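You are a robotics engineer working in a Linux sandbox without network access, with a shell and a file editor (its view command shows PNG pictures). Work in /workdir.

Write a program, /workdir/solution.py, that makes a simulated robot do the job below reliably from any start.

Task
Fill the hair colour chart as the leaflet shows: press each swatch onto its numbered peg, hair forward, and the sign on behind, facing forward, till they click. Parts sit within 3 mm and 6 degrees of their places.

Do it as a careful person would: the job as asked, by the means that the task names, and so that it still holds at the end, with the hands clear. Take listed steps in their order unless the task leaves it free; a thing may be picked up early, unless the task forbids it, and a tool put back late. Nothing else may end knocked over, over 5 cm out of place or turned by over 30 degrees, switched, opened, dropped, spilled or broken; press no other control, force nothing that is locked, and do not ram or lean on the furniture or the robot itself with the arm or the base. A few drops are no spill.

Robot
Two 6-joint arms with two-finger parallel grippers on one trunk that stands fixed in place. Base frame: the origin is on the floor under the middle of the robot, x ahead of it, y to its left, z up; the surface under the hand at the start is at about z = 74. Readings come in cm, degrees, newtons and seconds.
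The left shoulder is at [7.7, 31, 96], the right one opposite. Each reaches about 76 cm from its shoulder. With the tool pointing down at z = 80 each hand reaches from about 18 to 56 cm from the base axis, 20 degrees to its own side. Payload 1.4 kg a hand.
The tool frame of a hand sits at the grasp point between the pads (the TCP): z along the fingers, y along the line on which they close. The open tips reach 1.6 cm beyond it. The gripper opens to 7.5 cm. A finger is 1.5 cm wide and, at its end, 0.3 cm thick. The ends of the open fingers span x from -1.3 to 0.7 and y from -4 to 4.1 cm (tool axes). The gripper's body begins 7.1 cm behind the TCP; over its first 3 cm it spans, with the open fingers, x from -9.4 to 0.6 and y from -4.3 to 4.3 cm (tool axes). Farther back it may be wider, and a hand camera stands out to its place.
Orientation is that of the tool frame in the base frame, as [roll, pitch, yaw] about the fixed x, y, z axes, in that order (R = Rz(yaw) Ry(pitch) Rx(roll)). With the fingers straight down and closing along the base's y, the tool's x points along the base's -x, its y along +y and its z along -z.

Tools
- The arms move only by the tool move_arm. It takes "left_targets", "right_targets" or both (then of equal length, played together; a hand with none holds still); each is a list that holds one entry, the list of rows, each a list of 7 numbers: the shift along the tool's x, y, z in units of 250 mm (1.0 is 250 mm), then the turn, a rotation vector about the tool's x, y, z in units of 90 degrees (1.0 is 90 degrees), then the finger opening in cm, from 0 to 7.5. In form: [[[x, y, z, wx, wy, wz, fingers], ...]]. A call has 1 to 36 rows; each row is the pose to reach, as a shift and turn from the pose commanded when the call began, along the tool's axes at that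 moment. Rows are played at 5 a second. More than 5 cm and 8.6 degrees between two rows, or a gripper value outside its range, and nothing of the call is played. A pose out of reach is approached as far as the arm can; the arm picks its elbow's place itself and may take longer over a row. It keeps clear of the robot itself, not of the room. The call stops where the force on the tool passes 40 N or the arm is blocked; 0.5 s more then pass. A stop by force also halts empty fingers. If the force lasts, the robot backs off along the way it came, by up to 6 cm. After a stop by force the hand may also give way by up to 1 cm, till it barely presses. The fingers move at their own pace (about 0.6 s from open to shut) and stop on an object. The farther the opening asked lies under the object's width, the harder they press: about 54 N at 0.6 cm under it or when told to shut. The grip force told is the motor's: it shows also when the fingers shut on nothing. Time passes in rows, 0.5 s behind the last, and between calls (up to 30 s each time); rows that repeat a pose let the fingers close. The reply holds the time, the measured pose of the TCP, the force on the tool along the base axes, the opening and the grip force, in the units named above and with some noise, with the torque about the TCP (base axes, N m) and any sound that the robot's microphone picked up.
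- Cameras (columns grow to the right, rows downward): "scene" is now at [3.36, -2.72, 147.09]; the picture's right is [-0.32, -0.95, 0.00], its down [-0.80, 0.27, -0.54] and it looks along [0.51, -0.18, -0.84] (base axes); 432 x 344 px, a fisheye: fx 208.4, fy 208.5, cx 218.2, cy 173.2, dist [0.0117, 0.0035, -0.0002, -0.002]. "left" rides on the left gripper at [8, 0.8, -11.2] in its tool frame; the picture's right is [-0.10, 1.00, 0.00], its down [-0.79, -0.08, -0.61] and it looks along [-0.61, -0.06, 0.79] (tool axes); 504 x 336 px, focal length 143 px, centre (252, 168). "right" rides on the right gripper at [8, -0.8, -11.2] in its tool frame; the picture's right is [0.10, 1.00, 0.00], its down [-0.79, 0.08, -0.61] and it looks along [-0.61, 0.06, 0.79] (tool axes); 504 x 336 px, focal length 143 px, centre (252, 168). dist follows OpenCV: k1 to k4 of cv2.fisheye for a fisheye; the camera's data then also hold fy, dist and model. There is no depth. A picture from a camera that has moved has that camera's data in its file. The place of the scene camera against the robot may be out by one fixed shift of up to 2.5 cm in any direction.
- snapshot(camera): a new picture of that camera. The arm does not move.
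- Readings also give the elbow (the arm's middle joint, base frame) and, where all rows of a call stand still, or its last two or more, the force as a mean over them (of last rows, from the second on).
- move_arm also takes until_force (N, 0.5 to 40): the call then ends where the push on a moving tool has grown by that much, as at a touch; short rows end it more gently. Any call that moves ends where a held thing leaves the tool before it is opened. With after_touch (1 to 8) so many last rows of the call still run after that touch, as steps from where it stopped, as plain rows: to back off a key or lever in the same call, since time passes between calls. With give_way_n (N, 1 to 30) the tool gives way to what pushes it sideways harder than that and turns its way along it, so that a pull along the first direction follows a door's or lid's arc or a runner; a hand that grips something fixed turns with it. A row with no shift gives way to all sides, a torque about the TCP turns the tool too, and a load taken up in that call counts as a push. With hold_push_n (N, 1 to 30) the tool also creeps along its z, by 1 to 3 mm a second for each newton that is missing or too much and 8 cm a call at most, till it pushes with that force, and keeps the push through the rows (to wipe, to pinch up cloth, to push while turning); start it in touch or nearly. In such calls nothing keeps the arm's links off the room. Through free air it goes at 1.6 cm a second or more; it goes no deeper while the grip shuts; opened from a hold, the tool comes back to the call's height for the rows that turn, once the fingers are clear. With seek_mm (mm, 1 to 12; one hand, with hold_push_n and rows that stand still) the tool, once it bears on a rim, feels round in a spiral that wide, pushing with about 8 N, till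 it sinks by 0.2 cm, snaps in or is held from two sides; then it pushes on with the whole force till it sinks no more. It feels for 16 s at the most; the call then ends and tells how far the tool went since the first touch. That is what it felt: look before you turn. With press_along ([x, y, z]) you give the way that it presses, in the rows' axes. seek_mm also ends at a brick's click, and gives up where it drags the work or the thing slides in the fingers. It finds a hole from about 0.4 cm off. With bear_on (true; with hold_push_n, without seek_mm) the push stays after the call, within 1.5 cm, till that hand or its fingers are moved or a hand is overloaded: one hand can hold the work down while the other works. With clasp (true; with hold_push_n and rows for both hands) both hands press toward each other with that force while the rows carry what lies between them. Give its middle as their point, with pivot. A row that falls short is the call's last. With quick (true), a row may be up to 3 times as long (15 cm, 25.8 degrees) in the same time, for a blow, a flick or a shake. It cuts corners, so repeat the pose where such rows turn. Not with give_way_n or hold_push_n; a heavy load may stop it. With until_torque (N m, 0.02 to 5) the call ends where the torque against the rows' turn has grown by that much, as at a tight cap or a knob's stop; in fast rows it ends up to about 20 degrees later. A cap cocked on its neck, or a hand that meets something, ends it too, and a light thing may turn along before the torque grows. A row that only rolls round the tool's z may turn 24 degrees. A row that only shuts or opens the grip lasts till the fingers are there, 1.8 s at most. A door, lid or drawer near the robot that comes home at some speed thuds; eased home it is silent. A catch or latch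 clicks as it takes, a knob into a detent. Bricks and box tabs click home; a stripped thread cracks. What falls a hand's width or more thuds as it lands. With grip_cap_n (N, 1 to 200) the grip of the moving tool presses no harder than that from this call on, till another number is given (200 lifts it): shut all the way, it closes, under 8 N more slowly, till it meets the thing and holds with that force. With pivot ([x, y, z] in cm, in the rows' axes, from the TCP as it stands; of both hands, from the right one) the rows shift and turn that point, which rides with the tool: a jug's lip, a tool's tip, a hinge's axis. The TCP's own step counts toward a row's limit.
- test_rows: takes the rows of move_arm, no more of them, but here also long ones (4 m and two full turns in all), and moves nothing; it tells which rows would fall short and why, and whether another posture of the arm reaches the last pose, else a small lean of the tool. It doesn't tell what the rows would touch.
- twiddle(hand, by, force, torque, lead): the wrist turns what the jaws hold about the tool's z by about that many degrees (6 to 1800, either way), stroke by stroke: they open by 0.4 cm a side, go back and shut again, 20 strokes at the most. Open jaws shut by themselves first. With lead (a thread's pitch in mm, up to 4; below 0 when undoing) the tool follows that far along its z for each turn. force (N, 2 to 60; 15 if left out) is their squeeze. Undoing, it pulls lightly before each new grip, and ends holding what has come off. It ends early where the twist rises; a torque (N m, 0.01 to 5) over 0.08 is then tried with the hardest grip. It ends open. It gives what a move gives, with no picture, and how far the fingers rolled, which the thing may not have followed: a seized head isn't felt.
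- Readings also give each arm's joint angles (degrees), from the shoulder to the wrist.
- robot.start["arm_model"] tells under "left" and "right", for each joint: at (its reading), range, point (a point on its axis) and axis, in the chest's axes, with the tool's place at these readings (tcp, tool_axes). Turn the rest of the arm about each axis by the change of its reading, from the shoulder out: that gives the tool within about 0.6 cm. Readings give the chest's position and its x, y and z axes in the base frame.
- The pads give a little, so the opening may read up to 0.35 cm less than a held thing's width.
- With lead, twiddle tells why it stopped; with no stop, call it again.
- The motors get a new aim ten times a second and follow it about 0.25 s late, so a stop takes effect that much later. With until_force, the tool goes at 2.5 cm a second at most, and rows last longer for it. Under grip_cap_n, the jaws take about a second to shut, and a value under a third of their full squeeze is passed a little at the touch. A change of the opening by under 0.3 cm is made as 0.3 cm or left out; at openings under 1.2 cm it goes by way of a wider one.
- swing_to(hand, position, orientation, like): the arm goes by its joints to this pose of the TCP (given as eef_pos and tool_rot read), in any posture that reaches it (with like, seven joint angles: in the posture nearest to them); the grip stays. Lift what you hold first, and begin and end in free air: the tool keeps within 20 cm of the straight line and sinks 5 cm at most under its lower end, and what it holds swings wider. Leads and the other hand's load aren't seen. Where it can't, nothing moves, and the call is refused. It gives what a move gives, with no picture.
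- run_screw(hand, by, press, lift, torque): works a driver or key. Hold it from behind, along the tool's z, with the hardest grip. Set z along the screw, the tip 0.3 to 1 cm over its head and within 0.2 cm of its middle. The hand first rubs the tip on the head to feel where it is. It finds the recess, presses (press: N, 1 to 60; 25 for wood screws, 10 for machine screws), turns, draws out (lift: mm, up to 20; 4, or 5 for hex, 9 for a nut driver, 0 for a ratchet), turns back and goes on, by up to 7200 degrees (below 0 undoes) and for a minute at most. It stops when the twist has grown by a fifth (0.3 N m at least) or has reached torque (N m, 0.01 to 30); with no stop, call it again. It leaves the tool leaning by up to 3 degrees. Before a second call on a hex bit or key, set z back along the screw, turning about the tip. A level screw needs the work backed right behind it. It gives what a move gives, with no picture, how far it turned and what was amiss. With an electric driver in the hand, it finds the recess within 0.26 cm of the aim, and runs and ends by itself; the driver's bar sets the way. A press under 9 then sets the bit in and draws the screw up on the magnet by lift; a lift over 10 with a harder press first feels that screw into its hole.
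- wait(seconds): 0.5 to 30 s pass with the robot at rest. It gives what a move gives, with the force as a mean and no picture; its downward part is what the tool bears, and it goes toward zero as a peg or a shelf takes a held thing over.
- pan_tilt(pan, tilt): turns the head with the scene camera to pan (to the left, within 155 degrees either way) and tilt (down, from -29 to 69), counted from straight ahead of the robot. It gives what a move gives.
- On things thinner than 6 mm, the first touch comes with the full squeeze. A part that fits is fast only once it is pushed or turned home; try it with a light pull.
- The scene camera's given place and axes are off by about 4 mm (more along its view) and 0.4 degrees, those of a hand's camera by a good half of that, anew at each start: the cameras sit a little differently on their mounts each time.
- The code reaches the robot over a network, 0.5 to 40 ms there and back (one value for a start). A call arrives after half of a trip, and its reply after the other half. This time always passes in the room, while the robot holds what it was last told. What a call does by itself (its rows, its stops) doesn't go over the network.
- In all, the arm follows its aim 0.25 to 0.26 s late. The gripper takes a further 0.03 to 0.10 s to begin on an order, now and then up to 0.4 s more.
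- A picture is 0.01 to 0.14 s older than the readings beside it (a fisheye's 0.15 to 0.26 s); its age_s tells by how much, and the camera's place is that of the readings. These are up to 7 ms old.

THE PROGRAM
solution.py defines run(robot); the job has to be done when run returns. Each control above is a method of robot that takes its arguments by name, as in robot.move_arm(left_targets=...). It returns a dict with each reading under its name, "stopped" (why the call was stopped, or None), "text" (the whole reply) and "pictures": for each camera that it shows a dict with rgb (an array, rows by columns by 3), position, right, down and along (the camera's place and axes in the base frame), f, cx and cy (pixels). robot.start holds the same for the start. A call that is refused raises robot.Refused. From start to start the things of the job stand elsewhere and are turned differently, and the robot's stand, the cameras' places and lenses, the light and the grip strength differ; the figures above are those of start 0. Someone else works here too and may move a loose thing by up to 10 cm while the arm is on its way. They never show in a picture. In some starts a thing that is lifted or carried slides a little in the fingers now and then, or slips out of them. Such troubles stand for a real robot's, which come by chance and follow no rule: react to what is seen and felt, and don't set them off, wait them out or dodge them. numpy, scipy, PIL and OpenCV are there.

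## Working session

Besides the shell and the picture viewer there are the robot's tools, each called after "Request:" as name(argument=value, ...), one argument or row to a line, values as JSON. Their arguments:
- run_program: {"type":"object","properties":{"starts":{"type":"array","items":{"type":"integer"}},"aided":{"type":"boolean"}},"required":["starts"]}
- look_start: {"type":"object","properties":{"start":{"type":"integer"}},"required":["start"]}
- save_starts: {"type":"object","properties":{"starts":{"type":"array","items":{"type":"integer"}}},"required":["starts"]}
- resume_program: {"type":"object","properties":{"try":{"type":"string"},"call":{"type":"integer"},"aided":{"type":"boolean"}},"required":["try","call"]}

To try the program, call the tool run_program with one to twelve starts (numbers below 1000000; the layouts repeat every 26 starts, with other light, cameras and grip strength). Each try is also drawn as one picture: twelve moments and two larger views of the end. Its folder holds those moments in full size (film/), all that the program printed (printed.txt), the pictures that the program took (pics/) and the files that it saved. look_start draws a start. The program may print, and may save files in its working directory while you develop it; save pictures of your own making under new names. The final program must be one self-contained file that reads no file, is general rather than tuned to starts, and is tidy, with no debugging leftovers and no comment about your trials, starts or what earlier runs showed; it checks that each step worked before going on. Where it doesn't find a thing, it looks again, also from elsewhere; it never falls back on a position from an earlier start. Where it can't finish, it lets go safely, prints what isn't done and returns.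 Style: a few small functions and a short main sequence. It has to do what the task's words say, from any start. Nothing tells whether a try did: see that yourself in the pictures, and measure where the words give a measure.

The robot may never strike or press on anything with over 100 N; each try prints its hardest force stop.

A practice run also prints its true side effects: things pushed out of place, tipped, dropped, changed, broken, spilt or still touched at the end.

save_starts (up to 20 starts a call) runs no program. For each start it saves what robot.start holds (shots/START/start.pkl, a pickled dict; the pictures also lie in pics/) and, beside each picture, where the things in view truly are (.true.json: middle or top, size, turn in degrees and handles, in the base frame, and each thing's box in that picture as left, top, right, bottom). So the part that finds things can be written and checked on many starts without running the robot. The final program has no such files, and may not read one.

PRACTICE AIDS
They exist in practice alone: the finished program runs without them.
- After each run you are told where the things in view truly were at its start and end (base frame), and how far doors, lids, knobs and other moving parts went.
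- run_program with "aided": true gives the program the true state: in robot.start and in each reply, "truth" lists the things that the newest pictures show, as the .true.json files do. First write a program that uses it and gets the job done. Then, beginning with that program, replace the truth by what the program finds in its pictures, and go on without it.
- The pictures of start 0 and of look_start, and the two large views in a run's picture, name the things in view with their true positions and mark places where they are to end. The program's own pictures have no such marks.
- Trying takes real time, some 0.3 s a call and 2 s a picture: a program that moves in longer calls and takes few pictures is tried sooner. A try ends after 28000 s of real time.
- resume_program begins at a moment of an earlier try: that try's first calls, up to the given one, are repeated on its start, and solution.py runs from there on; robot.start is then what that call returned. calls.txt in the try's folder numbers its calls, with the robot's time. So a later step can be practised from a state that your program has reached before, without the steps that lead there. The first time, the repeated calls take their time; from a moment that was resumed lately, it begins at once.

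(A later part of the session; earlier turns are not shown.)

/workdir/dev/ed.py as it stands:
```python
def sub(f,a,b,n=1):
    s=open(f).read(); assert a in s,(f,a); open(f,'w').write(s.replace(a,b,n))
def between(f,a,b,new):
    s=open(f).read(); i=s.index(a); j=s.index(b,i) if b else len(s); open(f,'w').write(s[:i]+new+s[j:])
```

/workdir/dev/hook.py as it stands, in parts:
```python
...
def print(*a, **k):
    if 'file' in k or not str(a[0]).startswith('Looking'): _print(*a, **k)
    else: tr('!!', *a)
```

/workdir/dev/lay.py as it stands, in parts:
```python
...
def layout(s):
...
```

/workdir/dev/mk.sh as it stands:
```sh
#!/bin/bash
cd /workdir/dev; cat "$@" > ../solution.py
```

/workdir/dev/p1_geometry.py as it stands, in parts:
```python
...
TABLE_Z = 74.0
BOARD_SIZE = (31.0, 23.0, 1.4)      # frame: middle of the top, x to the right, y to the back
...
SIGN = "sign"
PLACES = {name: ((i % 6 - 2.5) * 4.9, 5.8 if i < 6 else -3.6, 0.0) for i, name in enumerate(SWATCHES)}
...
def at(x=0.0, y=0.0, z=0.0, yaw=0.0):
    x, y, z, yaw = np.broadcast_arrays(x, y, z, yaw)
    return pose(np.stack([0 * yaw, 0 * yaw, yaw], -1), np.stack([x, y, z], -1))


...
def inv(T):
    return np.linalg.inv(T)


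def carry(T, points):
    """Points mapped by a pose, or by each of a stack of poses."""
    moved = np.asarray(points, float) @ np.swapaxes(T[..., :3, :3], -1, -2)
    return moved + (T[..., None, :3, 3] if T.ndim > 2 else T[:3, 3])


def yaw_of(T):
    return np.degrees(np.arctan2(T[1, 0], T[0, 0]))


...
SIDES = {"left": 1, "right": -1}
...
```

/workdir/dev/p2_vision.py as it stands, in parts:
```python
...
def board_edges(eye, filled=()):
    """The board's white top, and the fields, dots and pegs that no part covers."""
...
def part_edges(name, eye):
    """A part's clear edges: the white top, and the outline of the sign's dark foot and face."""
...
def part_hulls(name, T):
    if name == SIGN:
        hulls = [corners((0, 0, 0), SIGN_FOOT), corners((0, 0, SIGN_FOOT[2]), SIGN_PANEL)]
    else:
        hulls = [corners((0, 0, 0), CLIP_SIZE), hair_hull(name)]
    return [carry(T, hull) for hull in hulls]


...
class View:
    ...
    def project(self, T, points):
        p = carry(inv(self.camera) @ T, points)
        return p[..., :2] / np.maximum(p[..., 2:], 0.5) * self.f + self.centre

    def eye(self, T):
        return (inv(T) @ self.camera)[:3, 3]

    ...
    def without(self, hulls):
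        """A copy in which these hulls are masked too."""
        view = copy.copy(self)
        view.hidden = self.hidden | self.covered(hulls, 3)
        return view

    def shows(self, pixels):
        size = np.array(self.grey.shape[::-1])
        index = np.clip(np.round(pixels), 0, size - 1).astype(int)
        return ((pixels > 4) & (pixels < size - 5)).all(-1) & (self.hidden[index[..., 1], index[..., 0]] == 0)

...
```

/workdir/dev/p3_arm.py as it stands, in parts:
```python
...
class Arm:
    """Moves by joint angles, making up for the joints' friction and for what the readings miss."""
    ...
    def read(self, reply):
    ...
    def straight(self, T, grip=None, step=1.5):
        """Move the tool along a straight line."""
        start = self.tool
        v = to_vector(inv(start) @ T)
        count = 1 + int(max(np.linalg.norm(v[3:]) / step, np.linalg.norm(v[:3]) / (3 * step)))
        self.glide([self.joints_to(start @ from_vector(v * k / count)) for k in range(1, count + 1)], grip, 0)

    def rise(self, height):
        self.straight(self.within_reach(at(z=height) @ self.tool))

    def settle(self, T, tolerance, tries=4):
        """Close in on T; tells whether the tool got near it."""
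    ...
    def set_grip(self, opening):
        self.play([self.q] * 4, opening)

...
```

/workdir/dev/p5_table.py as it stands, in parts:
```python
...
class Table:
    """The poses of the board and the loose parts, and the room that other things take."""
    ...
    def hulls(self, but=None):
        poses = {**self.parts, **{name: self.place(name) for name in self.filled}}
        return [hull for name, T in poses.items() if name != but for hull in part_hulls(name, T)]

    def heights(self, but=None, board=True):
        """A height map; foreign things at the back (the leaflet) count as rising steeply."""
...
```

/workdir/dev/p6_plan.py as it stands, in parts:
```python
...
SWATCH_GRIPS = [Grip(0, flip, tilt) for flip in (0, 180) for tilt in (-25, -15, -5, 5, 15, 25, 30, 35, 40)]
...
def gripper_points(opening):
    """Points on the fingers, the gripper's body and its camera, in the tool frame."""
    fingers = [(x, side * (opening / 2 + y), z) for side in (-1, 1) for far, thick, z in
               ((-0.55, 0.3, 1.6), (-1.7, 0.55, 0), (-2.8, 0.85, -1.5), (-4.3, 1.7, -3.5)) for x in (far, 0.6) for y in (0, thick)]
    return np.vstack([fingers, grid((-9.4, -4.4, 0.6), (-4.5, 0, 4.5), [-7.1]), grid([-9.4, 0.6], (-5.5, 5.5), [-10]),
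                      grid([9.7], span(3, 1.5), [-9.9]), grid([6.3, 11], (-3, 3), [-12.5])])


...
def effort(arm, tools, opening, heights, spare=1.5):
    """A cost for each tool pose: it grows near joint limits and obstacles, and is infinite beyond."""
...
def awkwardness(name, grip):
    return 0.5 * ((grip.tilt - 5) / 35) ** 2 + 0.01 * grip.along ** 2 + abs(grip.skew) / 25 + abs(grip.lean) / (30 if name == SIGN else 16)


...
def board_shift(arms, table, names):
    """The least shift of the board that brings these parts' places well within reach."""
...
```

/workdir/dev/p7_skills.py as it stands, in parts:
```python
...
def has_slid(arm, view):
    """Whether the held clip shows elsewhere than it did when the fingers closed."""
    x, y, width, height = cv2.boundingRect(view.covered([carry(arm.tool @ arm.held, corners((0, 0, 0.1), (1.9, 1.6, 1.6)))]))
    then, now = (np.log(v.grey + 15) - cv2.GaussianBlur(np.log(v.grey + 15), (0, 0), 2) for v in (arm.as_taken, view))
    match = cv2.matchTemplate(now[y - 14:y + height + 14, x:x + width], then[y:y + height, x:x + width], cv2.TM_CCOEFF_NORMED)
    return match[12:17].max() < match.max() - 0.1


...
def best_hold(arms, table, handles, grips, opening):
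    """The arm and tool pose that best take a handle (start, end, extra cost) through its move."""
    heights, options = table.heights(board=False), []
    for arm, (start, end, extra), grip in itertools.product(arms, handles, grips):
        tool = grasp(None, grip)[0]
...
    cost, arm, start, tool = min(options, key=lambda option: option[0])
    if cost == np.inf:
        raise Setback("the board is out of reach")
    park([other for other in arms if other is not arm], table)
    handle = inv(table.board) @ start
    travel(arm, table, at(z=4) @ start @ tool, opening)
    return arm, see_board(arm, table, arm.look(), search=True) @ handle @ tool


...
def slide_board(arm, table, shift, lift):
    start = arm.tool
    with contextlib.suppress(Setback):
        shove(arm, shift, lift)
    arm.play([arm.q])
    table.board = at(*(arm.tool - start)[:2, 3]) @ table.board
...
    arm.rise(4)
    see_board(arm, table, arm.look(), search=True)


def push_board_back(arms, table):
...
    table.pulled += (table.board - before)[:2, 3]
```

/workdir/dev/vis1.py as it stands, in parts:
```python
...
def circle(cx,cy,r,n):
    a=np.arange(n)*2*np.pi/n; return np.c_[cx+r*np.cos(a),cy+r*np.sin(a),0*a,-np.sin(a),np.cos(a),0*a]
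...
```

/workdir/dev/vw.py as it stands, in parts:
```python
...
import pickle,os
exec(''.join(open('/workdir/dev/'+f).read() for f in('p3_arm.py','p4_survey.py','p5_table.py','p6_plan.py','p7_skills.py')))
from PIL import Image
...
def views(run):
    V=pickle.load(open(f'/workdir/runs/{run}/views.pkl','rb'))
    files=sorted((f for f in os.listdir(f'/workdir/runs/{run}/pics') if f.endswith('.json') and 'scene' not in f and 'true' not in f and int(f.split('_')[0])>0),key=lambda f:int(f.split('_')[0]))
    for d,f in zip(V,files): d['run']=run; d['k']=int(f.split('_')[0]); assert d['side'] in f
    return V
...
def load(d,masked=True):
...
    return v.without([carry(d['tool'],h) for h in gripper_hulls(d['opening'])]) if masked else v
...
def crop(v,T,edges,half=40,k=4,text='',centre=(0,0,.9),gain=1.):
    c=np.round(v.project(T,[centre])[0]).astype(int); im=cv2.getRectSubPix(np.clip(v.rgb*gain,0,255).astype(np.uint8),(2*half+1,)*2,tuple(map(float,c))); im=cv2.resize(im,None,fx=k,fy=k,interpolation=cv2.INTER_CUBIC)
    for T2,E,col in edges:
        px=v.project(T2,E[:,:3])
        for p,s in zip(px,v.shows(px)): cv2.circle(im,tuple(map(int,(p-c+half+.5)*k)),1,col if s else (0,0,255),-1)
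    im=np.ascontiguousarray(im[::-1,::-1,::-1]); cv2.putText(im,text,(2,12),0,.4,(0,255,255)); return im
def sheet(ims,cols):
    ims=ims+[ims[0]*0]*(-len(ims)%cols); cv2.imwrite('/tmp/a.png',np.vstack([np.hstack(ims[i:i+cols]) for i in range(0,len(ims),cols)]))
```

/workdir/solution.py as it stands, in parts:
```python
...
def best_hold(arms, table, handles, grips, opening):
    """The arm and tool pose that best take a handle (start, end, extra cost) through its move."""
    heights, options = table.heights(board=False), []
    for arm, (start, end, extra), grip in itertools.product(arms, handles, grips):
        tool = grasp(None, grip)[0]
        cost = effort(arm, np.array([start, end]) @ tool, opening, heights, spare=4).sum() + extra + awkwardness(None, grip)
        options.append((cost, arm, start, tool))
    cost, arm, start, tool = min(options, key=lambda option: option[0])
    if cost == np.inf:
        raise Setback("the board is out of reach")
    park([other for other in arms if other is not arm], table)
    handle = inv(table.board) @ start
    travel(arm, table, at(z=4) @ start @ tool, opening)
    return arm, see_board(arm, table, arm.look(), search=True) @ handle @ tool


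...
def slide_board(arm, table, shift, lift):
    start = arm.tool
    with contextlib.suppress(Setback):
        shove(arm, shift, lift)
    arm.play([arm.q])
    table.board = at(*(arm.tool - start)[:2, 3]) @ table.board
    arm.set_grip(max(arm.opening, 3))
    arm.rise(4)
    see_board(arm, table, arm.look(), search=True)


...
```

```bash
cd /workdir/dev; python3 - <<'EOF'
from ed import *
f='p7_skills.py'
sub(f,'''        cost = effort(arm, np.array([start, end]) @ tool, opening, heights, spare=4).sum() + extra + awkwardness(None, grip)
        options.append((cost, arm, start, tool))''','''        cost = sum(effort(arm, (T @ tool)[None], opening, room, spare=4)[0] for T, room in ((start, heights), (end, 0 * heights)))
        options.append((cost + extra + awkwardness(None, grip), arm, start, tool))''')
between(f,'def push_board_back',None,'''def push_board_back(arms, table):
    """Return the board to where it stood, with the shut fingers against its near edge."""
    way = -table.pulled / np.linalg.norm(table.pulled)
    rim = (np.divide(BOARD_SIZE[:2], 2) / (np.abs(way @ table.board[:2, :2]) + 1e-6)).min()
    edge = at(*table.board[:2, 3] - (rim + 0.5) * way, TABLE_Z, np.degrees(np.arctan2(way[1], way[0])))
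    grips = [grip._replace(lean=lean) for grip in SWATCH_GRIPS if abs(grip.tilt) < 20 for lean in (-12, 0, 12)]
    arm, tool = best_hold(arms, table, [(edge, at(*-table.pulled) @ edge, 0)], grips, 0)
    before, tool = table.board, at(*-1.2 * way) @ tool
    arm.straight(at(z=2) @ tool)
    arm.settle(tool, 0.2, 2)
    slide_board(arm, table, 0.7 * way - table.pulled, 0)
    table.pulled += (table.board - before)[:2, 3]
''')
sub(f,'''    arm.set_grip(max(arm.opening, 3))
    arm.rise(4)''','''    arm.set_grip(3 if lift else 0)
    arm.rise(4)''')
EOF
cat > t5.py <<'EOF'
from lay import *
import pickle,time
exec(''.join(open(f).read() for f in('p3_arm.py','p4_survey.py','p5_table.py','p6_plan.py','p7_skills.py')))
np.set_printoptions(precision=1, suppress=True, linewidth=190)
class R: start=pickle.load(open('../shots/2/start.pkl','rb'))
arms=[Arm(R,s) for s in SIDES]
class Done(Exception): pass
def park(*a): pass
def travel(arm,table,T,o):
    T=at(z=-4)@T; print(arm.side,T[:3,3],'tool z',T[:3,2].round(2)*10,'cost',effort(arm,T[None],0,table.heights(board=False)),round(carry(T,gripper_points(0))[:,0].min(),1)); raise Done
for s in range(26):
    L=layout(s); tb=Table(); tb.board=L['board']; tb.parts={n:L[n] for n in PLACES}
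    sh=board_shift(arms,tb,PLACES); tb.board=at(*sh)@tb.board; tb.pulled=sh; tb.parts={}; tb.filled=list(PLACES)
    if np.linalg.norm(sh)>3.3:
        print(s,sh,round(yaw_of(tb.board)),end=' ')
        try: push_board_back(arms,tb)
        except Done: pass
        except Setback as e: print(e)
EOF
python3 t5.py
```

```text
0 [-9. -1.] 15 right [24.5 -9.1 76.2] tool z [-2.2  0.6 -9.7] cost [0.] 20.5
1 [-7. -2.] -87 right [ 34.2 -11.1  76.1] tool z [ -0.2   0.8 -10. ] cost [0.] 26.6
2 [-6. -2.] -90 left [32.9 -6.7 76.1] tool z [  0.3  -0.8 -10. ] cost [0.] 26.2
3 [-8.  3.] -9 right [25.9  7.6 76.1] tool z [ -0.3  -0.8 -10. ] cost [0.] 19.6
6 [-5. -1.] -91 left [31.5 -2.8 76.1] tool z [  0.2  -0.9 -10. ] cost [0.] 25.8
8 [-6. -2.] -90 right [ 34.6 -11.5  76.1] tool z [ -0.3   0.8 -10. ] cost [0.] 26.7
10 [-4.  2.] -17 left [27.2 20.1 76.1] tool z [ -0.4  -0.8 -10. ] cost [0.] 20.1
14 [-5. -3.] -92 right [ 33.6 -12.3  76.1] tool z [ -0.4   0.7 -10. ] cost [0.] 24.5
15 [-7.  1.] -88 left [34.5  6.9 76.1] tool z [ -0.1  -0.9 -10. ] cost [0.] 27.8
21 [-9.  2.] 19 right [25.9 10.  76.1] tool z [  0.2   0.9 -10. ] cost [0.] 20.2
22 [-5. -1.] -90 left [31.9 -4.3 76.1] tool z [  0.2  -0.9 -10. ] cost [0.] 26.2
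25 [-6. -3.] -18 right [ 25.7 -10.7  76.1] tool z [-1.2  2.3 -9.7] cost [0.] 19.7
```

```bash
cd /workdir/dev; python3 - <<'EOF'
from ed import *
f='p7_skills.py'
between(f,'    if arm.load == SIGN:\n        T = arm.tool @ arm.held','\n\ndef calibration_poses','''    if arm.load == SIGN:
        T = arm.tool @ arm.held
        fit = view.fit(T, part_edges(SIGN, view.eye(T)), (0.3, 1, 0.3, 0.3, 0.05, 0.03), reaches=(4, 3, 2, 1.5))
        slid = fit.share < 0.6
        arm.held = arm.held if slid else inv(arm.tool) @ fit.pose
    else:
        slid = has_slid(arm, view)
    if slid and arm.slides < 2:        # shadows can feign a slide, so not for ever
        arm.trusted, arm.slides = False, arm.slides + 1
''')
EOF
./mk.sh p[1-8]_*.py hook.py; ls ../runs/017_start2
```

```text
calls.txt
film
film.png
log.pkl
pics
printed.txt
solution.py
trace.txt
views.pkl
```

Request:
run_program(
  starts=[2,0,5,1,3,4],
  aided=true,
)

```text
start 2: the program ran to its end; ended at 1262 s after 852 calls; force stops 0; side effects: none; picture: runs/018_start2/film.png
truly, at the start (base frame, cm): colour chart board middle [50.9, -0.9, 75.1], turned -90.0 degrees; rose pink hair swatch middle [39.4, 21.1, 74.9], turned -21.0 degrees; copper hair swatch middle [44.8, 28.4, 74.9], turned -92.0 degrees; teal hair swatch middle [41.6, 36.6, 74.9], turned -91.0 degrees; platinum hair swatch middle [52.6, 20.5, 74.9], turned 82.0 degrees; cherry red hair swatch middle [58.9, 26.4, 74.9], turned 92.0 degrees; black hair swatch middle [59.3, 37.2, 74.9], turned -68.0 degrees; moss green hair swatch middle [39.1, -21.0, 74.9], turned -101.0 degrees; golden hair swatch middle [41.2, -27.1, 74.9], turned -99.0 degrees; violet hair swatch middle [47.1, -38.9, 74.9], turned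 -64.0 degrees; chestnut hair swatch middle [59.9, -20.0, 74.9], turned -83.0 degrees; ink blue hair swatch middle [63.0, -28.3, 74.9], turned -107.0 degrees; slate grey hair swatch middle [52.2, -28.2, 74.9], turned -70.0 degrees; hair colour sign middle [79.1, -22.3, 77.4], turned -76.0 degrees
truly, at the end (base frame, cm): colour chart board middle [46.9, 0.7, 75.1], turned -89.0 degrees; rose pink hair swatch middle [40.3, 7.8, 76.3], turned -88.0 degrees; copper hair swatch middle [49.8, 3.1, 76.3], turned -89.0 degrees; teal hair swatch middle [40.6, -6.8, 76.3], turned -88.0 degrees; platinum hair swatch middle [50.0, -6.7, 76.3], turned -88.0 degrees; cherry red hair swatch middle [40.2, 12.8, 76.3], turned -90.0 degrees; black hair swatch middle [49.6, 12.9, 76.3], turned -89.0 degrees; moss green hair swatch middle [40.7, -11.7, 76.3], turned -90.0 degrees; golden hair swatch middle [49.9, -1.8, 76.3], turned -89.0 degrees; violet hair swatch middle [40.4, 3.0, 76.3], turned -90.0 degrees; chestnut hair swatch middle [49.7, 8.0, 76.3], turned -88.0 degrees; ink blue hair swatch middle [40.5, -1.9, 76.3], turned -90.0 degrees; slate grey hair swatch middle [50.1, -11.6, 76.3], turned -89.0 degrees; hair colour sign middle [57.1, 19.6, 77.4], turned 1.0 degrees
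Not done: sign

start 0: the program ran to its end; ended at 1689 s after 1049 calls; force stops 1, the hardest at 40 N; side effects: chart sign is still touched; picture: runs/018_start0/film.png
truly, at the start (base frame, cm): colour chart board middle [49.4, -6.2, 75.1], turned 15.0 degrees; rose pink hair swatch middle [45.7, 15.9, 74.9], turned -103.0 degrees; copper hair swatch middle [50.9, 22.2, 74.9], turned -86.0 degrees; teal hair swatch middle [47.9, 31.5, 74.9], turned -97.0 degrees; platinum hair swatch middle [58.0, 14.1, 74.9], turned -108.0 degrees; cherry red hair swatch middle [67.3, 17.4, 74.9], turned -98.0 degrees; black hair swatch middle [57.7, 34.0, 74.9], turned 21.0 degrees; moss green hair swatch middle [42.1, -26.5, 74.9], turned -58.0 degrees; golden hair swatch middle [52.0, -30.0, 74.9], turned -102.0 degrees; violet hair swatch middle [44.7, -38.5, 74.9], turned -165.0 degrees; chestnut hair swatch middle [66.0, -26.3, 74.9], turned -56.0 degrees; ink blue hair swatch middle [61.4, -34.0, 74.9], turned -101.0 degrees; slate grey hair swatch middle [52.9, -39.9, 74.9], turned -13.0 degrees; hair colour sign middle [74.6, -33.9, 77.4], turned -99.0 degrees
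truly, at the end (base frame, cm): colour chart board middle [42.5, -9.1, 75.1], turned 14.0 degrees; rose pink hair swatch middle [37.0, -17.2, 76.3], turned 14.0 degrees; copper hair swatch middle [39.4, -6.8, 76.3], turned 15.0 degrees; teal hair swatch middle [51.2, -13.5, 76.3], turned 14.0 degrees; platinum hair swatch middle [48.8, -4.4, 76.3], turned 13.0 degrees; cherry red hair swatch middle [32.2, -18.4, 76.3], turned 13.0 degrees; black hair swatch middle [29.9, -9.3, 76.3], turned 15.0 degrees; moss green hair swatch middle [55.9, -12.3, 76.3], turned 14.0 degrees; golden hair swatch middle [44.2, -5.6, 76.3], turned 15.0 degrees; violet hair swatch middle [41.7, -16.0, 76.3], turned 13.0 degrees; chestnut hair swatch middle [34.7, -8.0, 76.3], turned 16.0 degrees; ink blue hair swatch middle [46.4, -14.7, 76.3], turned 13.0 degrees; slate grey hair swatch middle [53.6, -3.2, 76.3], turned 13.0 degrees; hair colour sign middle [24.3, 47.8, 93.4], turned 45.0 degrees
Not done: sign

start 5: the program ran to its end; ended at 1322 s after 858 calls; force stops 0; side effects: swatch green is still touched; picture: runs/018_start5/film.png
truly, at the start (base frame, cm): colour chart board middle [41.0, 1.8, 75.1], turned 173.0 degrees; rose pink hair swatch middle [42.8, 22.6, 74.9], turned -103.0 degrees; copper hair swatch middle [47.3, 28.7, 74.9], turned -86.0 degrees; teal hair swatch middle [34.2, 34.8, 74.9], turned -104.0 degrees; platinum hair swatch middle [54.8, 19.1, 74.9], turned -87.0 degrees; cherry red hair swatch middle [58.6, 26.4, 74.9], turned -73.0 degrees; black hair swatch middle [55.1, 35.7, 74.9], turned -125.0 degrees; moss green hair swatch middle [38.7, -18.1, 74.9], turned -111.0 degrees; golden hair swatch middle [38.6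, -25.3, 74.9], turned 93.0 degrees; violet hair swatch middle [41.0, -31.9, 74.9], turned -99.0 degrees; chestnut hair swatch middle [54.4, -17.9, 74.9], turned -91.0 degrees; ink blue hair swatch middle [51.2, -26.0, 74.9], turned -73.0 degrees; slate grey hair swatch middle [51.4, -34.3, 74.9], turned -119.0 degrees; hair colour sign middle [73.5, -18.6, 77.4], turned -103.0 degrees
truly, at the end (base frame, cm): colour chart board middle [40.9, 2.5, 75.1], turned 171.0 degrees; rose pink hair swatch middle [49.1, 7.7, 76.3], turned 172.0 degrees; copper hair swatch middle [42.8, -0.9, 76.3], turned 171.0 degrees; teal hair swatch middle [34.6, 10.0, 76.3], turned 171.0 degrees; platinum hair swatch middle [33.1, 0.7, 76.3], turned 172.0 degrees; cherry red hair swatch middle [54.0, 6.9, 76.3], turned 170.0 degrees; black hair swatch middle [52.5, -2.4, 76.3], turned 171.0 degrees; moss green hair swatch middle [26.0, -48.7, 93.7], turned -136.0 degrees; golden hair swatch middle [37.9, -0.1, 76.3], turned 172.0 degrees; violet hair swatch middle [44.3, 8.4, 76.3], turned 171.0 degrees; chestnut hair swatch middle [47.6, -1.6, 76.3], turned 172.0 degrees; ink blue hair swatch middle [39.4, 9.2, 76.3], turned 172.0 degrees; slate grey hair swatch middle [28.3, 1.5, 76.3], turned 171.0 degrees; hair colour sign middle [73.5, -18.6, 77.4], turned -103.0 degrees
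Not done: moss green, sign

start 1: the program ran to its end; ended at 925 s after 684 calls; force stops 0; side effects: none; picture: runs/018_start1/film.png
truly, at the start (base frame, cm): colour chart board middle [53.0, -5.5, 75.1], turned -87.0 degrees; rose pink hair swatch middle [43.7, 17.1, 74.9], turned -77.0 degrees; copper hair swatch middle [47.5, 22.6, 74.9], turned -89.0 degrees; teal hair swatch middle [37.9, 27.6, 74.9], turned -78.0 degrees; platinum hair swatch middle [54.7, 14.3, 74.9], turned -93.0 degrees; cherry red hair swatch middle [66.4, 17.9, 74.9], turned -67.0 degrees; black hair swatch middle [58.2, 26.1, 74.9], turned -3.0 degrees; moss green hair swatch middle [46.5, -26.1, 74.9], turned -97.0 degrees; golden hair swatch middle [36.5, -25.7, 74.9], turned -101.0 degrees; violet hair swatch middle [35.9, -34.6, 74.9], turned 177.0 degrees; chestnut hair swatch middle [58.5, -26.3, 74.9], turned -89.0 degrees; ink blue hair swatch middle [53.9, -33.8, 74.9], turned -61.0 degrees; slate grey hair swatch middle [53.7, -44.6, 74.9], turned -64.0 degrees; hair colour sign middle [67.5, -32.0, 77.4], turned -107.0 degrees
truly, at the end (base frame, cm): colour chart board middle [50.7, -6.0, 75.1], turned -88.0 degrees; rose pink hair swatch middle [44.0, 1.1, 76.3], turned -87.0 degrees; copper hair swatch middle [53.6, -3.5, 76.3], turned -89.0 degrees; teal hair swatch middle [44.5, -13.5, 76.3], turned -90.0 degrees; platinum hair swatch middle [53.9, -13.2, 76.3], turned -89.0 degrees; cherry red hair swatch middle [43.9, 6.1, 76.3], turned -89.0 degrees; black hair swatch middle [53.3, 6.3, 76.3], turned -87.0 degrees; moss green hair swatch middle [44.6, -18.5, 76.3], turned -88.0 degrees; golden hair swatch middle [53.7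, -8.3, 76.3], turned -89.0 degrees; violet hair swatch middle [44.2, -3.7, 76.3], turned -89.0 degrees; chestnut hair swatch middle [53.4, 1.4, 76.3], turned -88.0 degrees; ink blue hair swatch middle [44.3, -8.7, 76.3], turned -87.0 degrees; slate grey hair swatch middle [54.0, -18.2, 76.3], turned -88.0 degrees; hair colour sign middle [67.5, -32.0, 77.4], turned -107.0 degrees
Not done: sign

start 3: the program ran to its end; ended at 1591 s after 992 calls; force stops 0; side effects: none; picture: runs/018_start3/film.png
truly, at the start (base frame, cm): colour chart board middle [49.2, -1.1, 75.1], turned -9.0 degrees; rose pink hair swatch middle [44.7, 21.1, 74.9], turned -112.0 degrees; copper hair swatch middle [33.4, 20.4, 74.9], turned -116.0 degrees; teal hair swatch middle [41.0, 29.2, 74.9], turned -45.0 degrees; platinum hair swatch middle [54.9, 17.3, 74.9], turned -76.0 degrees; cherry red hair swatch middle [66.1, 23.9, 74.9], turned -72.0 degrees; black hair swatch middle [66.0, 35.5, 74.9], turned -124.0 degrees; moss green hair swatch middle [45.8, -20.0, 74.9], turned -52.0 degrees; golden hair swatch middle [42.4, -28.6, 74.9], turned -104.0 degrees; violet hair swatch middle [44.0, -35.4, 74.9], turned -76.0 degrees; chestnut hair swatch middle [62.4, -21.6, 74.9], turned -92.0 degrees; ink blue hair swatch middle [58.2, -29.0, 74.9], turned 79.0 degrees; slate grey hair swatch middle [58.5, -38.2, 74.9], turned 59.0 degrees; hair colour sign middle [71.7, -20.6, 77.4], turned -107.0 degrees
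truly, at the end (base frame, cm): colour chart board middle [47.2, 0.6, 75.1], turned -8.0 degrees; rose pink hair swatch middle [39.1, -4.7, 76.3], turned -7.0 degrees; copper hair swatch middle [45.3, 3.9, 76.3], turned -7.0 degrees; teal hair swatch middle [53.6, -6.8, 76.3], turned -8.0 degrees; platinum hair swatch middle [55.0, 2.5, 76.3], turned -7.0 degrees; cherry red hair swatch middle [34.2, -4.1, 76.3], turned -9.0 degrees; black hair swatch middle [35.5, 5.2, 76.3], turned -8.0 degrees; moss green hair swatch middle [58.5, -7.5, 76.3], turned -7.0 degrees; golden hair swatch middle [50.0, 3.2, 76.3], turned -8.0 degrees; violet hair swatch middle [43.9, -5.4, 76.3], turned -8.0 degrees; chestnut hair swatch middle [40.3, 4.6, 76.3], turned -9.0 degrees; ink blue hair swatch middle [48.8, -6.1, 76.3], turned -7.0 degrees; slate grey hair swatch middle [59.7, 1.9, 76.3], turned -9.0 degrees; hair colour sign middle [26.5, 25.6, 77.4], turned -90.0 degrees
Not done: sign

start 4: the program ran to its end; ended at 1341 s after 881 calls; force stops 0; side effects: swatch green is still touched; picture: runs/018_start4/film.png
truly, at the start (base frame, cm): colour chart board middle [38.7, -0.3, 75.1], turned 83.0 degrees; rose pink hair swatch middle [43.0, 21.4, 74.9], turned -89.0 degrees; copper hair swatch middle [39.6, 27.1, 74.9], turned -87.0 degrees; teal hair swatch middle [39.9, 37.4, 74.9], turned -90.0 degrees; platinum hair swatch middle [57.5, 21.0, 74.9], turned -108.0 degrees; cherry red hair swatch middle [53.6, 29.9, 74.9], turned -91.0 degrees; black hair swatch middle [61.7, 36.1, 74.9], turned -74.0 degrees; moss green hair swatch middle [46.0, -20.5, 74.9], turned -86.0 degrees; golden hair swatch middle [43.7, -29.5, 74.9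], turned -99.0 degrees; violet hair swatch middle [39.1, -36.0, 74.9], turned -82.0 degrees; chestnut hair swatch middle [57.3, -8.2, 74.9], turned -86.0 degrees; ink blue hair swatch middle [57.9, -19.8, 74.9], turned -60.0 degrees; slate grey hair swatch middle [58.7, -27.3, 74.9], turned -90.0 degrees; hair colour sign middle [66.5, -27.6, 77.4], turned -91.0 degrees
truly, at the end (base frame, cm): colour chart board middle [38.7, -0.3, 75.1], turned 83.0 degrees; rose pink hair swatch middle [44.2, -8.4, 76.3], turned 82.0 degrees; copper hair swatch middle [35.4, -2.3, 76.3], turned 84.0 degrees; teal hair swatch middle [45.9, 6.2, 76.3], turned 82.0 degrees; platinum hair swatch middle [36.6, 7.4, 76.3], turned 82.0 degrees; cherry red hair swatch middle [43.6, -13.2, 76.3], turned 83.0 degrees; black hair swatch middle [34.3, -12.1, 76.3], turned 82.0 degrees; moss green hair swatch middle [26.3, 49.8, 94.2], turned 136.0 degrees; golden hair swatch middle [36.0, 2.6, 76.3], turned 84.0 degrees; violet hair swatch middle [44.8, -3.4, 76.3], turned 84.0 degrees; chestnut hair swatch middle [34.9, -7.2, 76.3], turned 83.0 degrees; ink blue hair swatch middle [45.4, 1.5, 76.3], turned 84.0 degrees; slate grey hair swatch middle [37.2, 12.2, 76.3], turned 82.0 degrees; hair colour sign middle [66.5, -27.6, 77.4], turned -91.0 degrees
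Not done: moss green, sign
```

```bash
cd /workdir; for s in 2 0 5 1 3 4; do echo == $s; grep -E '!!' runs/018_start$s/trace.txt | cut -d' ' -f3- | sort | uniq -c | sort -rn; grep -c SLID runs/018_start$s/trace.txt; done; grep -v -E 'calib|match' runs/018_start1/trace.txt | awk '/sign/{f=1} f' | cut -c1-150 | head -30
```

```text
== 2
     15 Looking again: the board is not where it was
      1 Looking again: the right arm was stopped: stopped in row 3 (right hand): the held thing left the tool; the commanded pose is now the measured one
      1 Looking again: the fingers do not get to the sign
1
== 0
     17 Looking again: the board is not where it was
      8 Looking again: the cherry red is not lying as expected
0
== 5
      9 Looking again: the board is not where it was
      2 Looking again: the moss green is not lying as expected
      1 Looking again: the slate grey is not lying as expected
      1 Looking again: the moss green is not where it was
      1 Looking again: the fingers do not get to the chestnut
3
== 1
     20 Looking again: no grasp brings the sign to its place
      1 Looking again: the fingers do not get to the cherry red
0
== 3
     18 Looking again: the sign is not where it was
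     11 Looking again: the golden is not lying as expected
      1 Looking again: the black is not lying as expected
0
== 4
     15 Looking again: the board is not where it was
      1 Looking again: the black is not lying as expected
1
574   SETBACK in advance no grasp brings the sign to its place share 0.97/74
574 !! Looking again: no grasp brings the sign to its place
581 survey [46.75 -6.91] -88 missing [] off []
581   SETBACK in advance no grasp brings the sign to its place share 0.87/135
581 !! Looking again: no grasp brings the sign to its place
584 survey [46.76 -6.92] -88 missing [] off []
584   SETBACK in advance no grasp brings the sign to its place share 0.89/139
584 !! Looking again: no grasp brings the sign to its place
587 survey [46.74 -6.91] -88 missing [] off []
587   SETBACK in advance no grasp brings the sign to its place share 0.88/138
587 !! Looking again: no grasp brings the sign to its place
590 survey [46.75 -6.91] -88 missing [] off []
590   SETBACK in advance no grasp brings the sign to its place share 0.87/136
590 !! Looking again: no grasp brings the sign to its place
593 survey [46.75 -6.91] -88 missing [] off []
593   SETBACK in advance no grasp brings the sign to its place share 0.88/138
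593 !! Looking again: no grasp brings the sign to its place
596 survey [46.75 -6.91] -88 missing [] off []
596   SETBACK in advance no grasp brings the sign to its place share 0.87/135
596 !! Looking again: no grasp brings the sign to its place
599 survey [46.75 -6.91] -88 missing [] off []
599   SETBACK in advance no grasp brings the sign to its place share 0.88/137
599 !! Looking again: no grasp brings the sign to its place
602 survey [46.75 -6.91] -88 missing [] off []
602   SETBACK in advance no grasp brings the sign to its place share 0.87/136
602 !! Looking again: no grasp brings the sign to its place
605 survey [46.75 -6.91] -88 missing [] off []
605   SETBACK in advance no grasp brings the sign to its place share 0.90/141
605 !! Looking again: no grasp brings the sign to its place
608 survey [46.75 -6.91] -88 missing [] off []
```

```bash
cd /workdir; for s in 2 0 5 4 3; do echo == $s; grep -E 'SETBACK' runs/018_start$s/trace.txt | sed -e 's/  SETBACK in //' -e 's/ is not where it was/ NW/' -e 's/ is not lying as expected/ NL/' | cut -c1-70 | awk '{k=$2 $3 $4; c[k]++; if (c[k]<=3) print}'; done; cat dev/t1.py dev/vw.py
```

```text
== 2
227 pick the right arm was stopped: stopped in row 3 (right hand): the
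582 see_place the board NW share 0.79/31
593 see_place the board NW share 0.52/39
604 see_place the board NW share 0.85/33
752 pick the fingers do not get to the sign share 0.90/152
774 push_board_back the board NW share 1.00/48
820 push_board_back the board NW share 0.34/24
== 0
392 see_part the cherry red NL share 0.67/20
406 see_part the cherry red NL share 0.60/18
421 see_part the cherry red NL share 0.70/21
814 see_place the board NW share 0.72/23
824 see_place the board NW share 1.00/28
834 see_place the board NW share 1.00/30
== 5
181 pick the fingers do not get to the chestnut share 1.00/30
333 see_part the slate grey NL share 0.07/2
647 see_part the moss green NW share 1.00/90
661 see_part the moss green NL share 0.67/20
676 see_part the moss green NL share 0.60/18
707 see_place the board NW share 1.00/35
723 see_place the board NW share 1.00/39
739 see_place the board NW share 1.00/34
== 4
87 see_part the black NL share 0.70/21
665 see_place the board NW share 0.96/49
675 see_place the board NW share 0.96/48
690 see_place the board NW share 1.00/33
== 3
140 see_part the black NL share 0.23/7
246 see_part the golden NL share 0.60/18
259 see_part the golden NL share 0.67/20
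272 see_part the golden NL share 0.73/22
788 see_part the sign NW share 0.82/102
798 see_part the sign NW share 0.97/152
808 see_part the sign NW share 0.97/151
from vw import *
import sys
ims=[]
run=sys.argv[1]; ns=[int(a) for a in sys.argv[2].split(',')]; half=int(sys.argv[3]) if len(sys.argv)>3 else 45
for d in views(run):
    if d['n'] in ns:
        v=load(d); name=d['load'] or d['name']
        if name is None: continue
        T=d['tool']@d['held'] if d['load'] else d['parts'][name]; E=part_edges(name,v.eye(T))
        ims.append(crop(v,T,[(T,E,(255,0,0))],half,int(380/(2*half)),f"{d['n']} {name}",gain=1.5))
sheet(ims,4)
"""dev: load views of a run"""
from lay import *
import pickle,os
exec(''.join(open('/workdir/dev/'+f).read() for f in('p3_arm.py','p4_survey.py','p5_table.py','p6_plan.py','p7_skills.py')))
from PIL import Image
np.set_printoptions(precision=2, suppress=True, linewidth=190)
def views(run):
    V=pickle.load(open(f'/workdir/runs/{run}/views.pkl','rb'))
    files=sorted((f for f in os.listdir(f'/workdir/runs/{run}/pics') if f.endswith('.json') and 'scene' not in f and 'true' not in f and int(f.split('_')[0])>0),key=lambda f:int(f.split('_')[0]))
    for d,f in zip(V,files): d['run']=run; d['k']=int(f.split('_')[0]); assert d['side'] in f
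    return V
def pic(run,n,side):
    b=f"/workdir/runs/{run}/pics/{n:03d}_{side}"; p=json.load(open(b+'.json')); p['rgb']=np.array(Image.open(b+'.png').convert('RGB')); return p
def load(d,masked=True):
    v=View(pic(d['run'],d['k'],d['side']),d['camera'])
    return v.without([carry(d['tool'],h) for h in gripper_hulls(d['opening'])]) if masked else v
def tthing(d,name): return [t for t in d['truth'] if name in t['name']][0]
def tpose(d,name):
    t=tthing(d,name); return at(*t['centre'],t['yaw'])@(at(0,0,.3) if name=='board' else at(0,0,-3.4) if name=='sign' else at(0,2.82,-.9))
def crop(v,T,edges,half=40,k=4,text='',centre=(0,0,.9),gain=1.):
    c=np.round(v.project(T,[centre])[0]).astype(int); im=cv2.getRectSubPix(np.clip(v.rgb*gain,0,255).astype(np.uint8),(2*half+1,)*2,tuple(map(float,c))); im=cv2.resize(im,None,fx=k,fy=k,interpolation=cv2.INTER_CUBIC)
    for T2,E,col in edges:
        px=v.project(T2,E[:,:3])
        for p,s in zip(px,v.shows(px)): cv2.circle(im,tuple(map(int,(p-c+half+.5)*k)),1,col if s else (0,0,255),-1)
    im=np.ascontiguousarray(im[::-1,::-1,::-1]); cv2.putText(im,text,(2,12),0,.4,(0,255,255)); return im
def sheet(ims,cols):
    ims=ims+[ims[0]*0]*(-len(ims)%cols); cv2.imwrite('/tmp/a.png',np.vstack([np.hstack(ims[i:i+cols]) for i in range(0,len(ims),cols)]))
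```

```bash
cd /workdir/dev; cat > t6.py <<'EOF'
from vw import *
# whole pictures with board edges: t6.py run:n run:n ...
ims=[]
for a in sys.argv[1:]:
    run,n=a.split(':'); d=[d for d in views(run) if d['n']==int(n)][0]; v=load(d); tb=Table(); tb.board,tb.parts,tb.filled=d['board'],d['parts'],d['filled']
    v=v.without(tb.hulls(but=d['load'])+(part_hulls(d['load'],d['tool']@d['held']) if d['load'] else []))
    E=board_edges(v.eye(tb.board),tb.filled); px=v.project(tb.board,E[:,:3]); im=np.clip(v.rgb,0,255).astype(np.uint8); k=1.4; im=cv2.resize(im,None,fx=k,fy=k,interpolation=cv2.INTER_CUBIC)
    for p,s in zip(px,v.shows(px)): cv2.circle(im,tuple(map(int,np.clip((p+.5)*k,-999,9999))),1,(255,0,0) if s else (0,0,255),-1)
    im=np.ascontiguousarray(im[::-1,::-1,::-1]); cv2.putText(im,a,(2,12),0,.5,(0,255,255)); ims.append(im)
sheet(ims,2)
EOF
python3 t6.py 018_start2:582 018_start0:814 018_start5:707 018_start4:665 && echo ok
```

```text
ok
```

View /tmp/a.png

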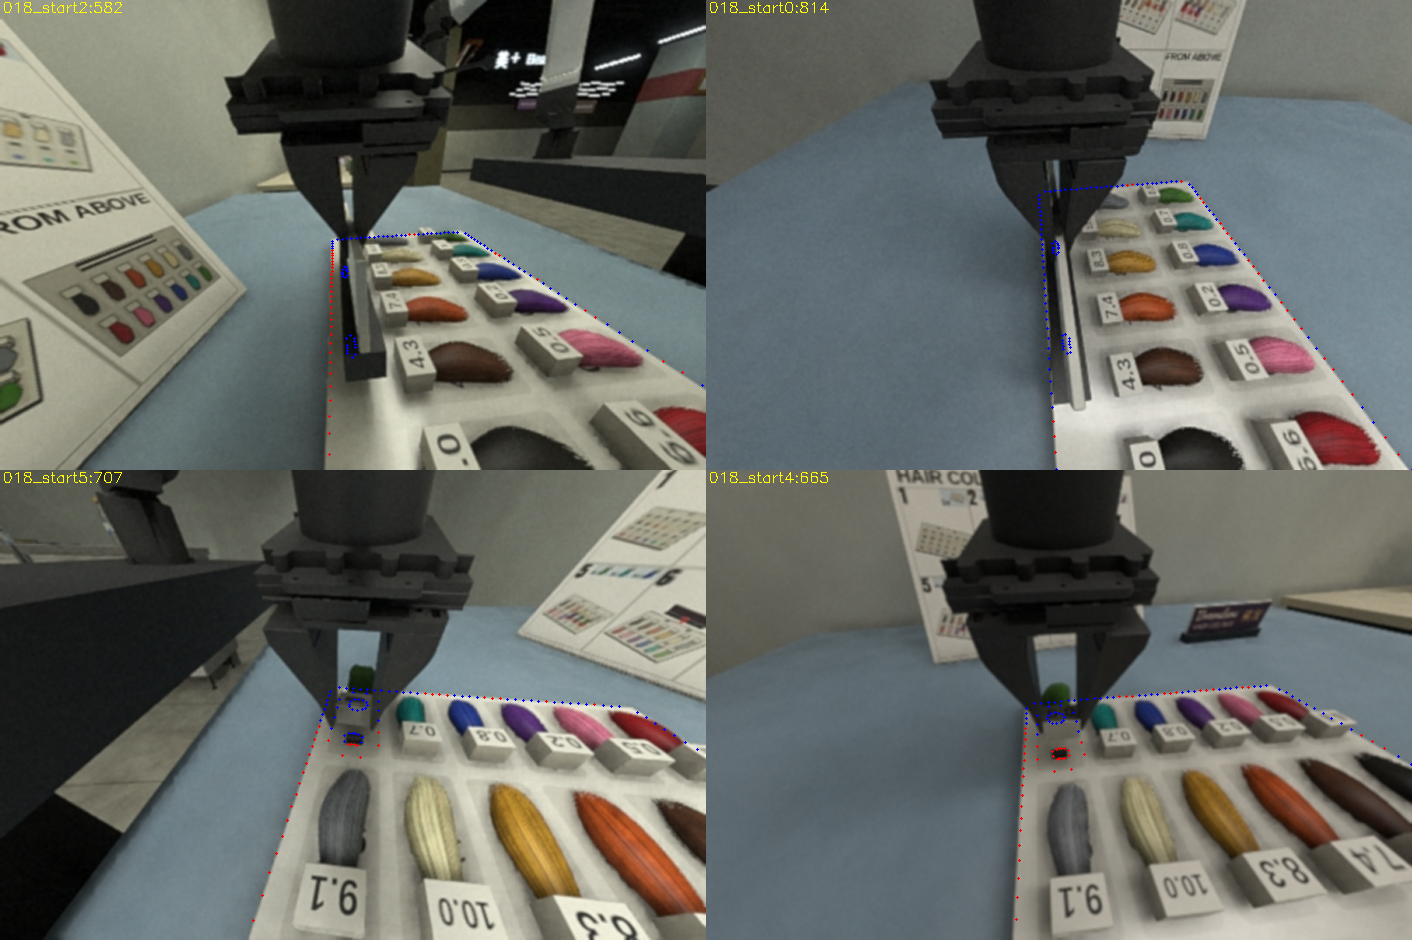

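```bash
cd /workdir/dev; cat > t1.py <<'EOF'
from vw import *
# t1.py half run:n,n ...
ims=[]; half=int(sys.argv[1])
for a in sys.argv[2:]:
  run,ns=a.split(':'); ns=[int(n) for n in ns.split(',')]
  for d in views(run):
    if d['n'] in ns:
        v=load(d); name=d['load'] or d['name']
        if name is None: continue
        T=d['tool']@d['held'] if d['load'] else d['parts'][name]; E=part_edges(name,v.eye(T))
        ims.append(crop(v,T,[(T,E,(255,0,0))],half,380/(2*half+1),f"{run[4:]} {d['n']} {name}",gain=1.3))
sheet(ims,4)
EOF
python3 t1.py 40 018_start0:392,406 018_start5:333,647,661 018_start4:87 018_start3:140,246,259 018_start3:788,798 018_start2:752 && echo ok; grep -A12 'PICK golden' ../runs/018_start3/trace.txt | head -12 | cut -c1-120;  grep -B3 -A3 'PICK cherry' ../runs/018_start0/trace.txt | head -12 | cut -c1-120
```

```text
ok
240 PICK golden right (0, 0, 25, 0, 0)
243  part share 1.00/30 [0.4  0.13 0.1  0.08]
246   SETBACK in see_part the golden is not lying as expected share 0.60/18
246 !! Looking again: the golden is not lying as expected
253 survey [43.07  2.63] -7 missing [] off []
253 PICK golden right (0, 0, 25, 0, 0)
256  part share 1.00/30 [ 0.72  0.04 -0.02  0.11]
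259   SETBACK in see_part the golden is not lying as expected share 0.67/20
259 !! Looking again: the golden is not lying as expected
266 survey [43.07  2.64] -7 missing [] off []
266 PICK golden right (0, 0, 25, 0, 0)
269  part share 1.00/30 [ 0.13 -0.02 -0.03  0.11]
373  DROP True calls 1 [-0.   -0.13  0.09 -0.09 -0.   -0.03]
379    HEARD snap None
380  PRESS 1 calls 7 [ 0.18  0.17  0.28 -0.14  0.31 -0.14]
384 PICK cherry red left (0, 0, 40, -8, 0)
388  part share 1.00/30 [-4.17 -0.02  0.04 -0.01]
392   SETBACK in see_part the cherry red is not lying as expected share 0.67/20
392 !! Looking again: the cherry red is not lying as expected
399 survey [42.04 -8.91] 14 missing [] off []
399 PICK cherry red left (0, 0, 40, 0, 0)
403  part share 1.00/30 [ 0.63 -0.06 -0.    0.05]
406   SETBACK in see_part the cherry red is not lying as expected share 0.60/18
406 !! Looking again: the cherry red is not lying as expected
```

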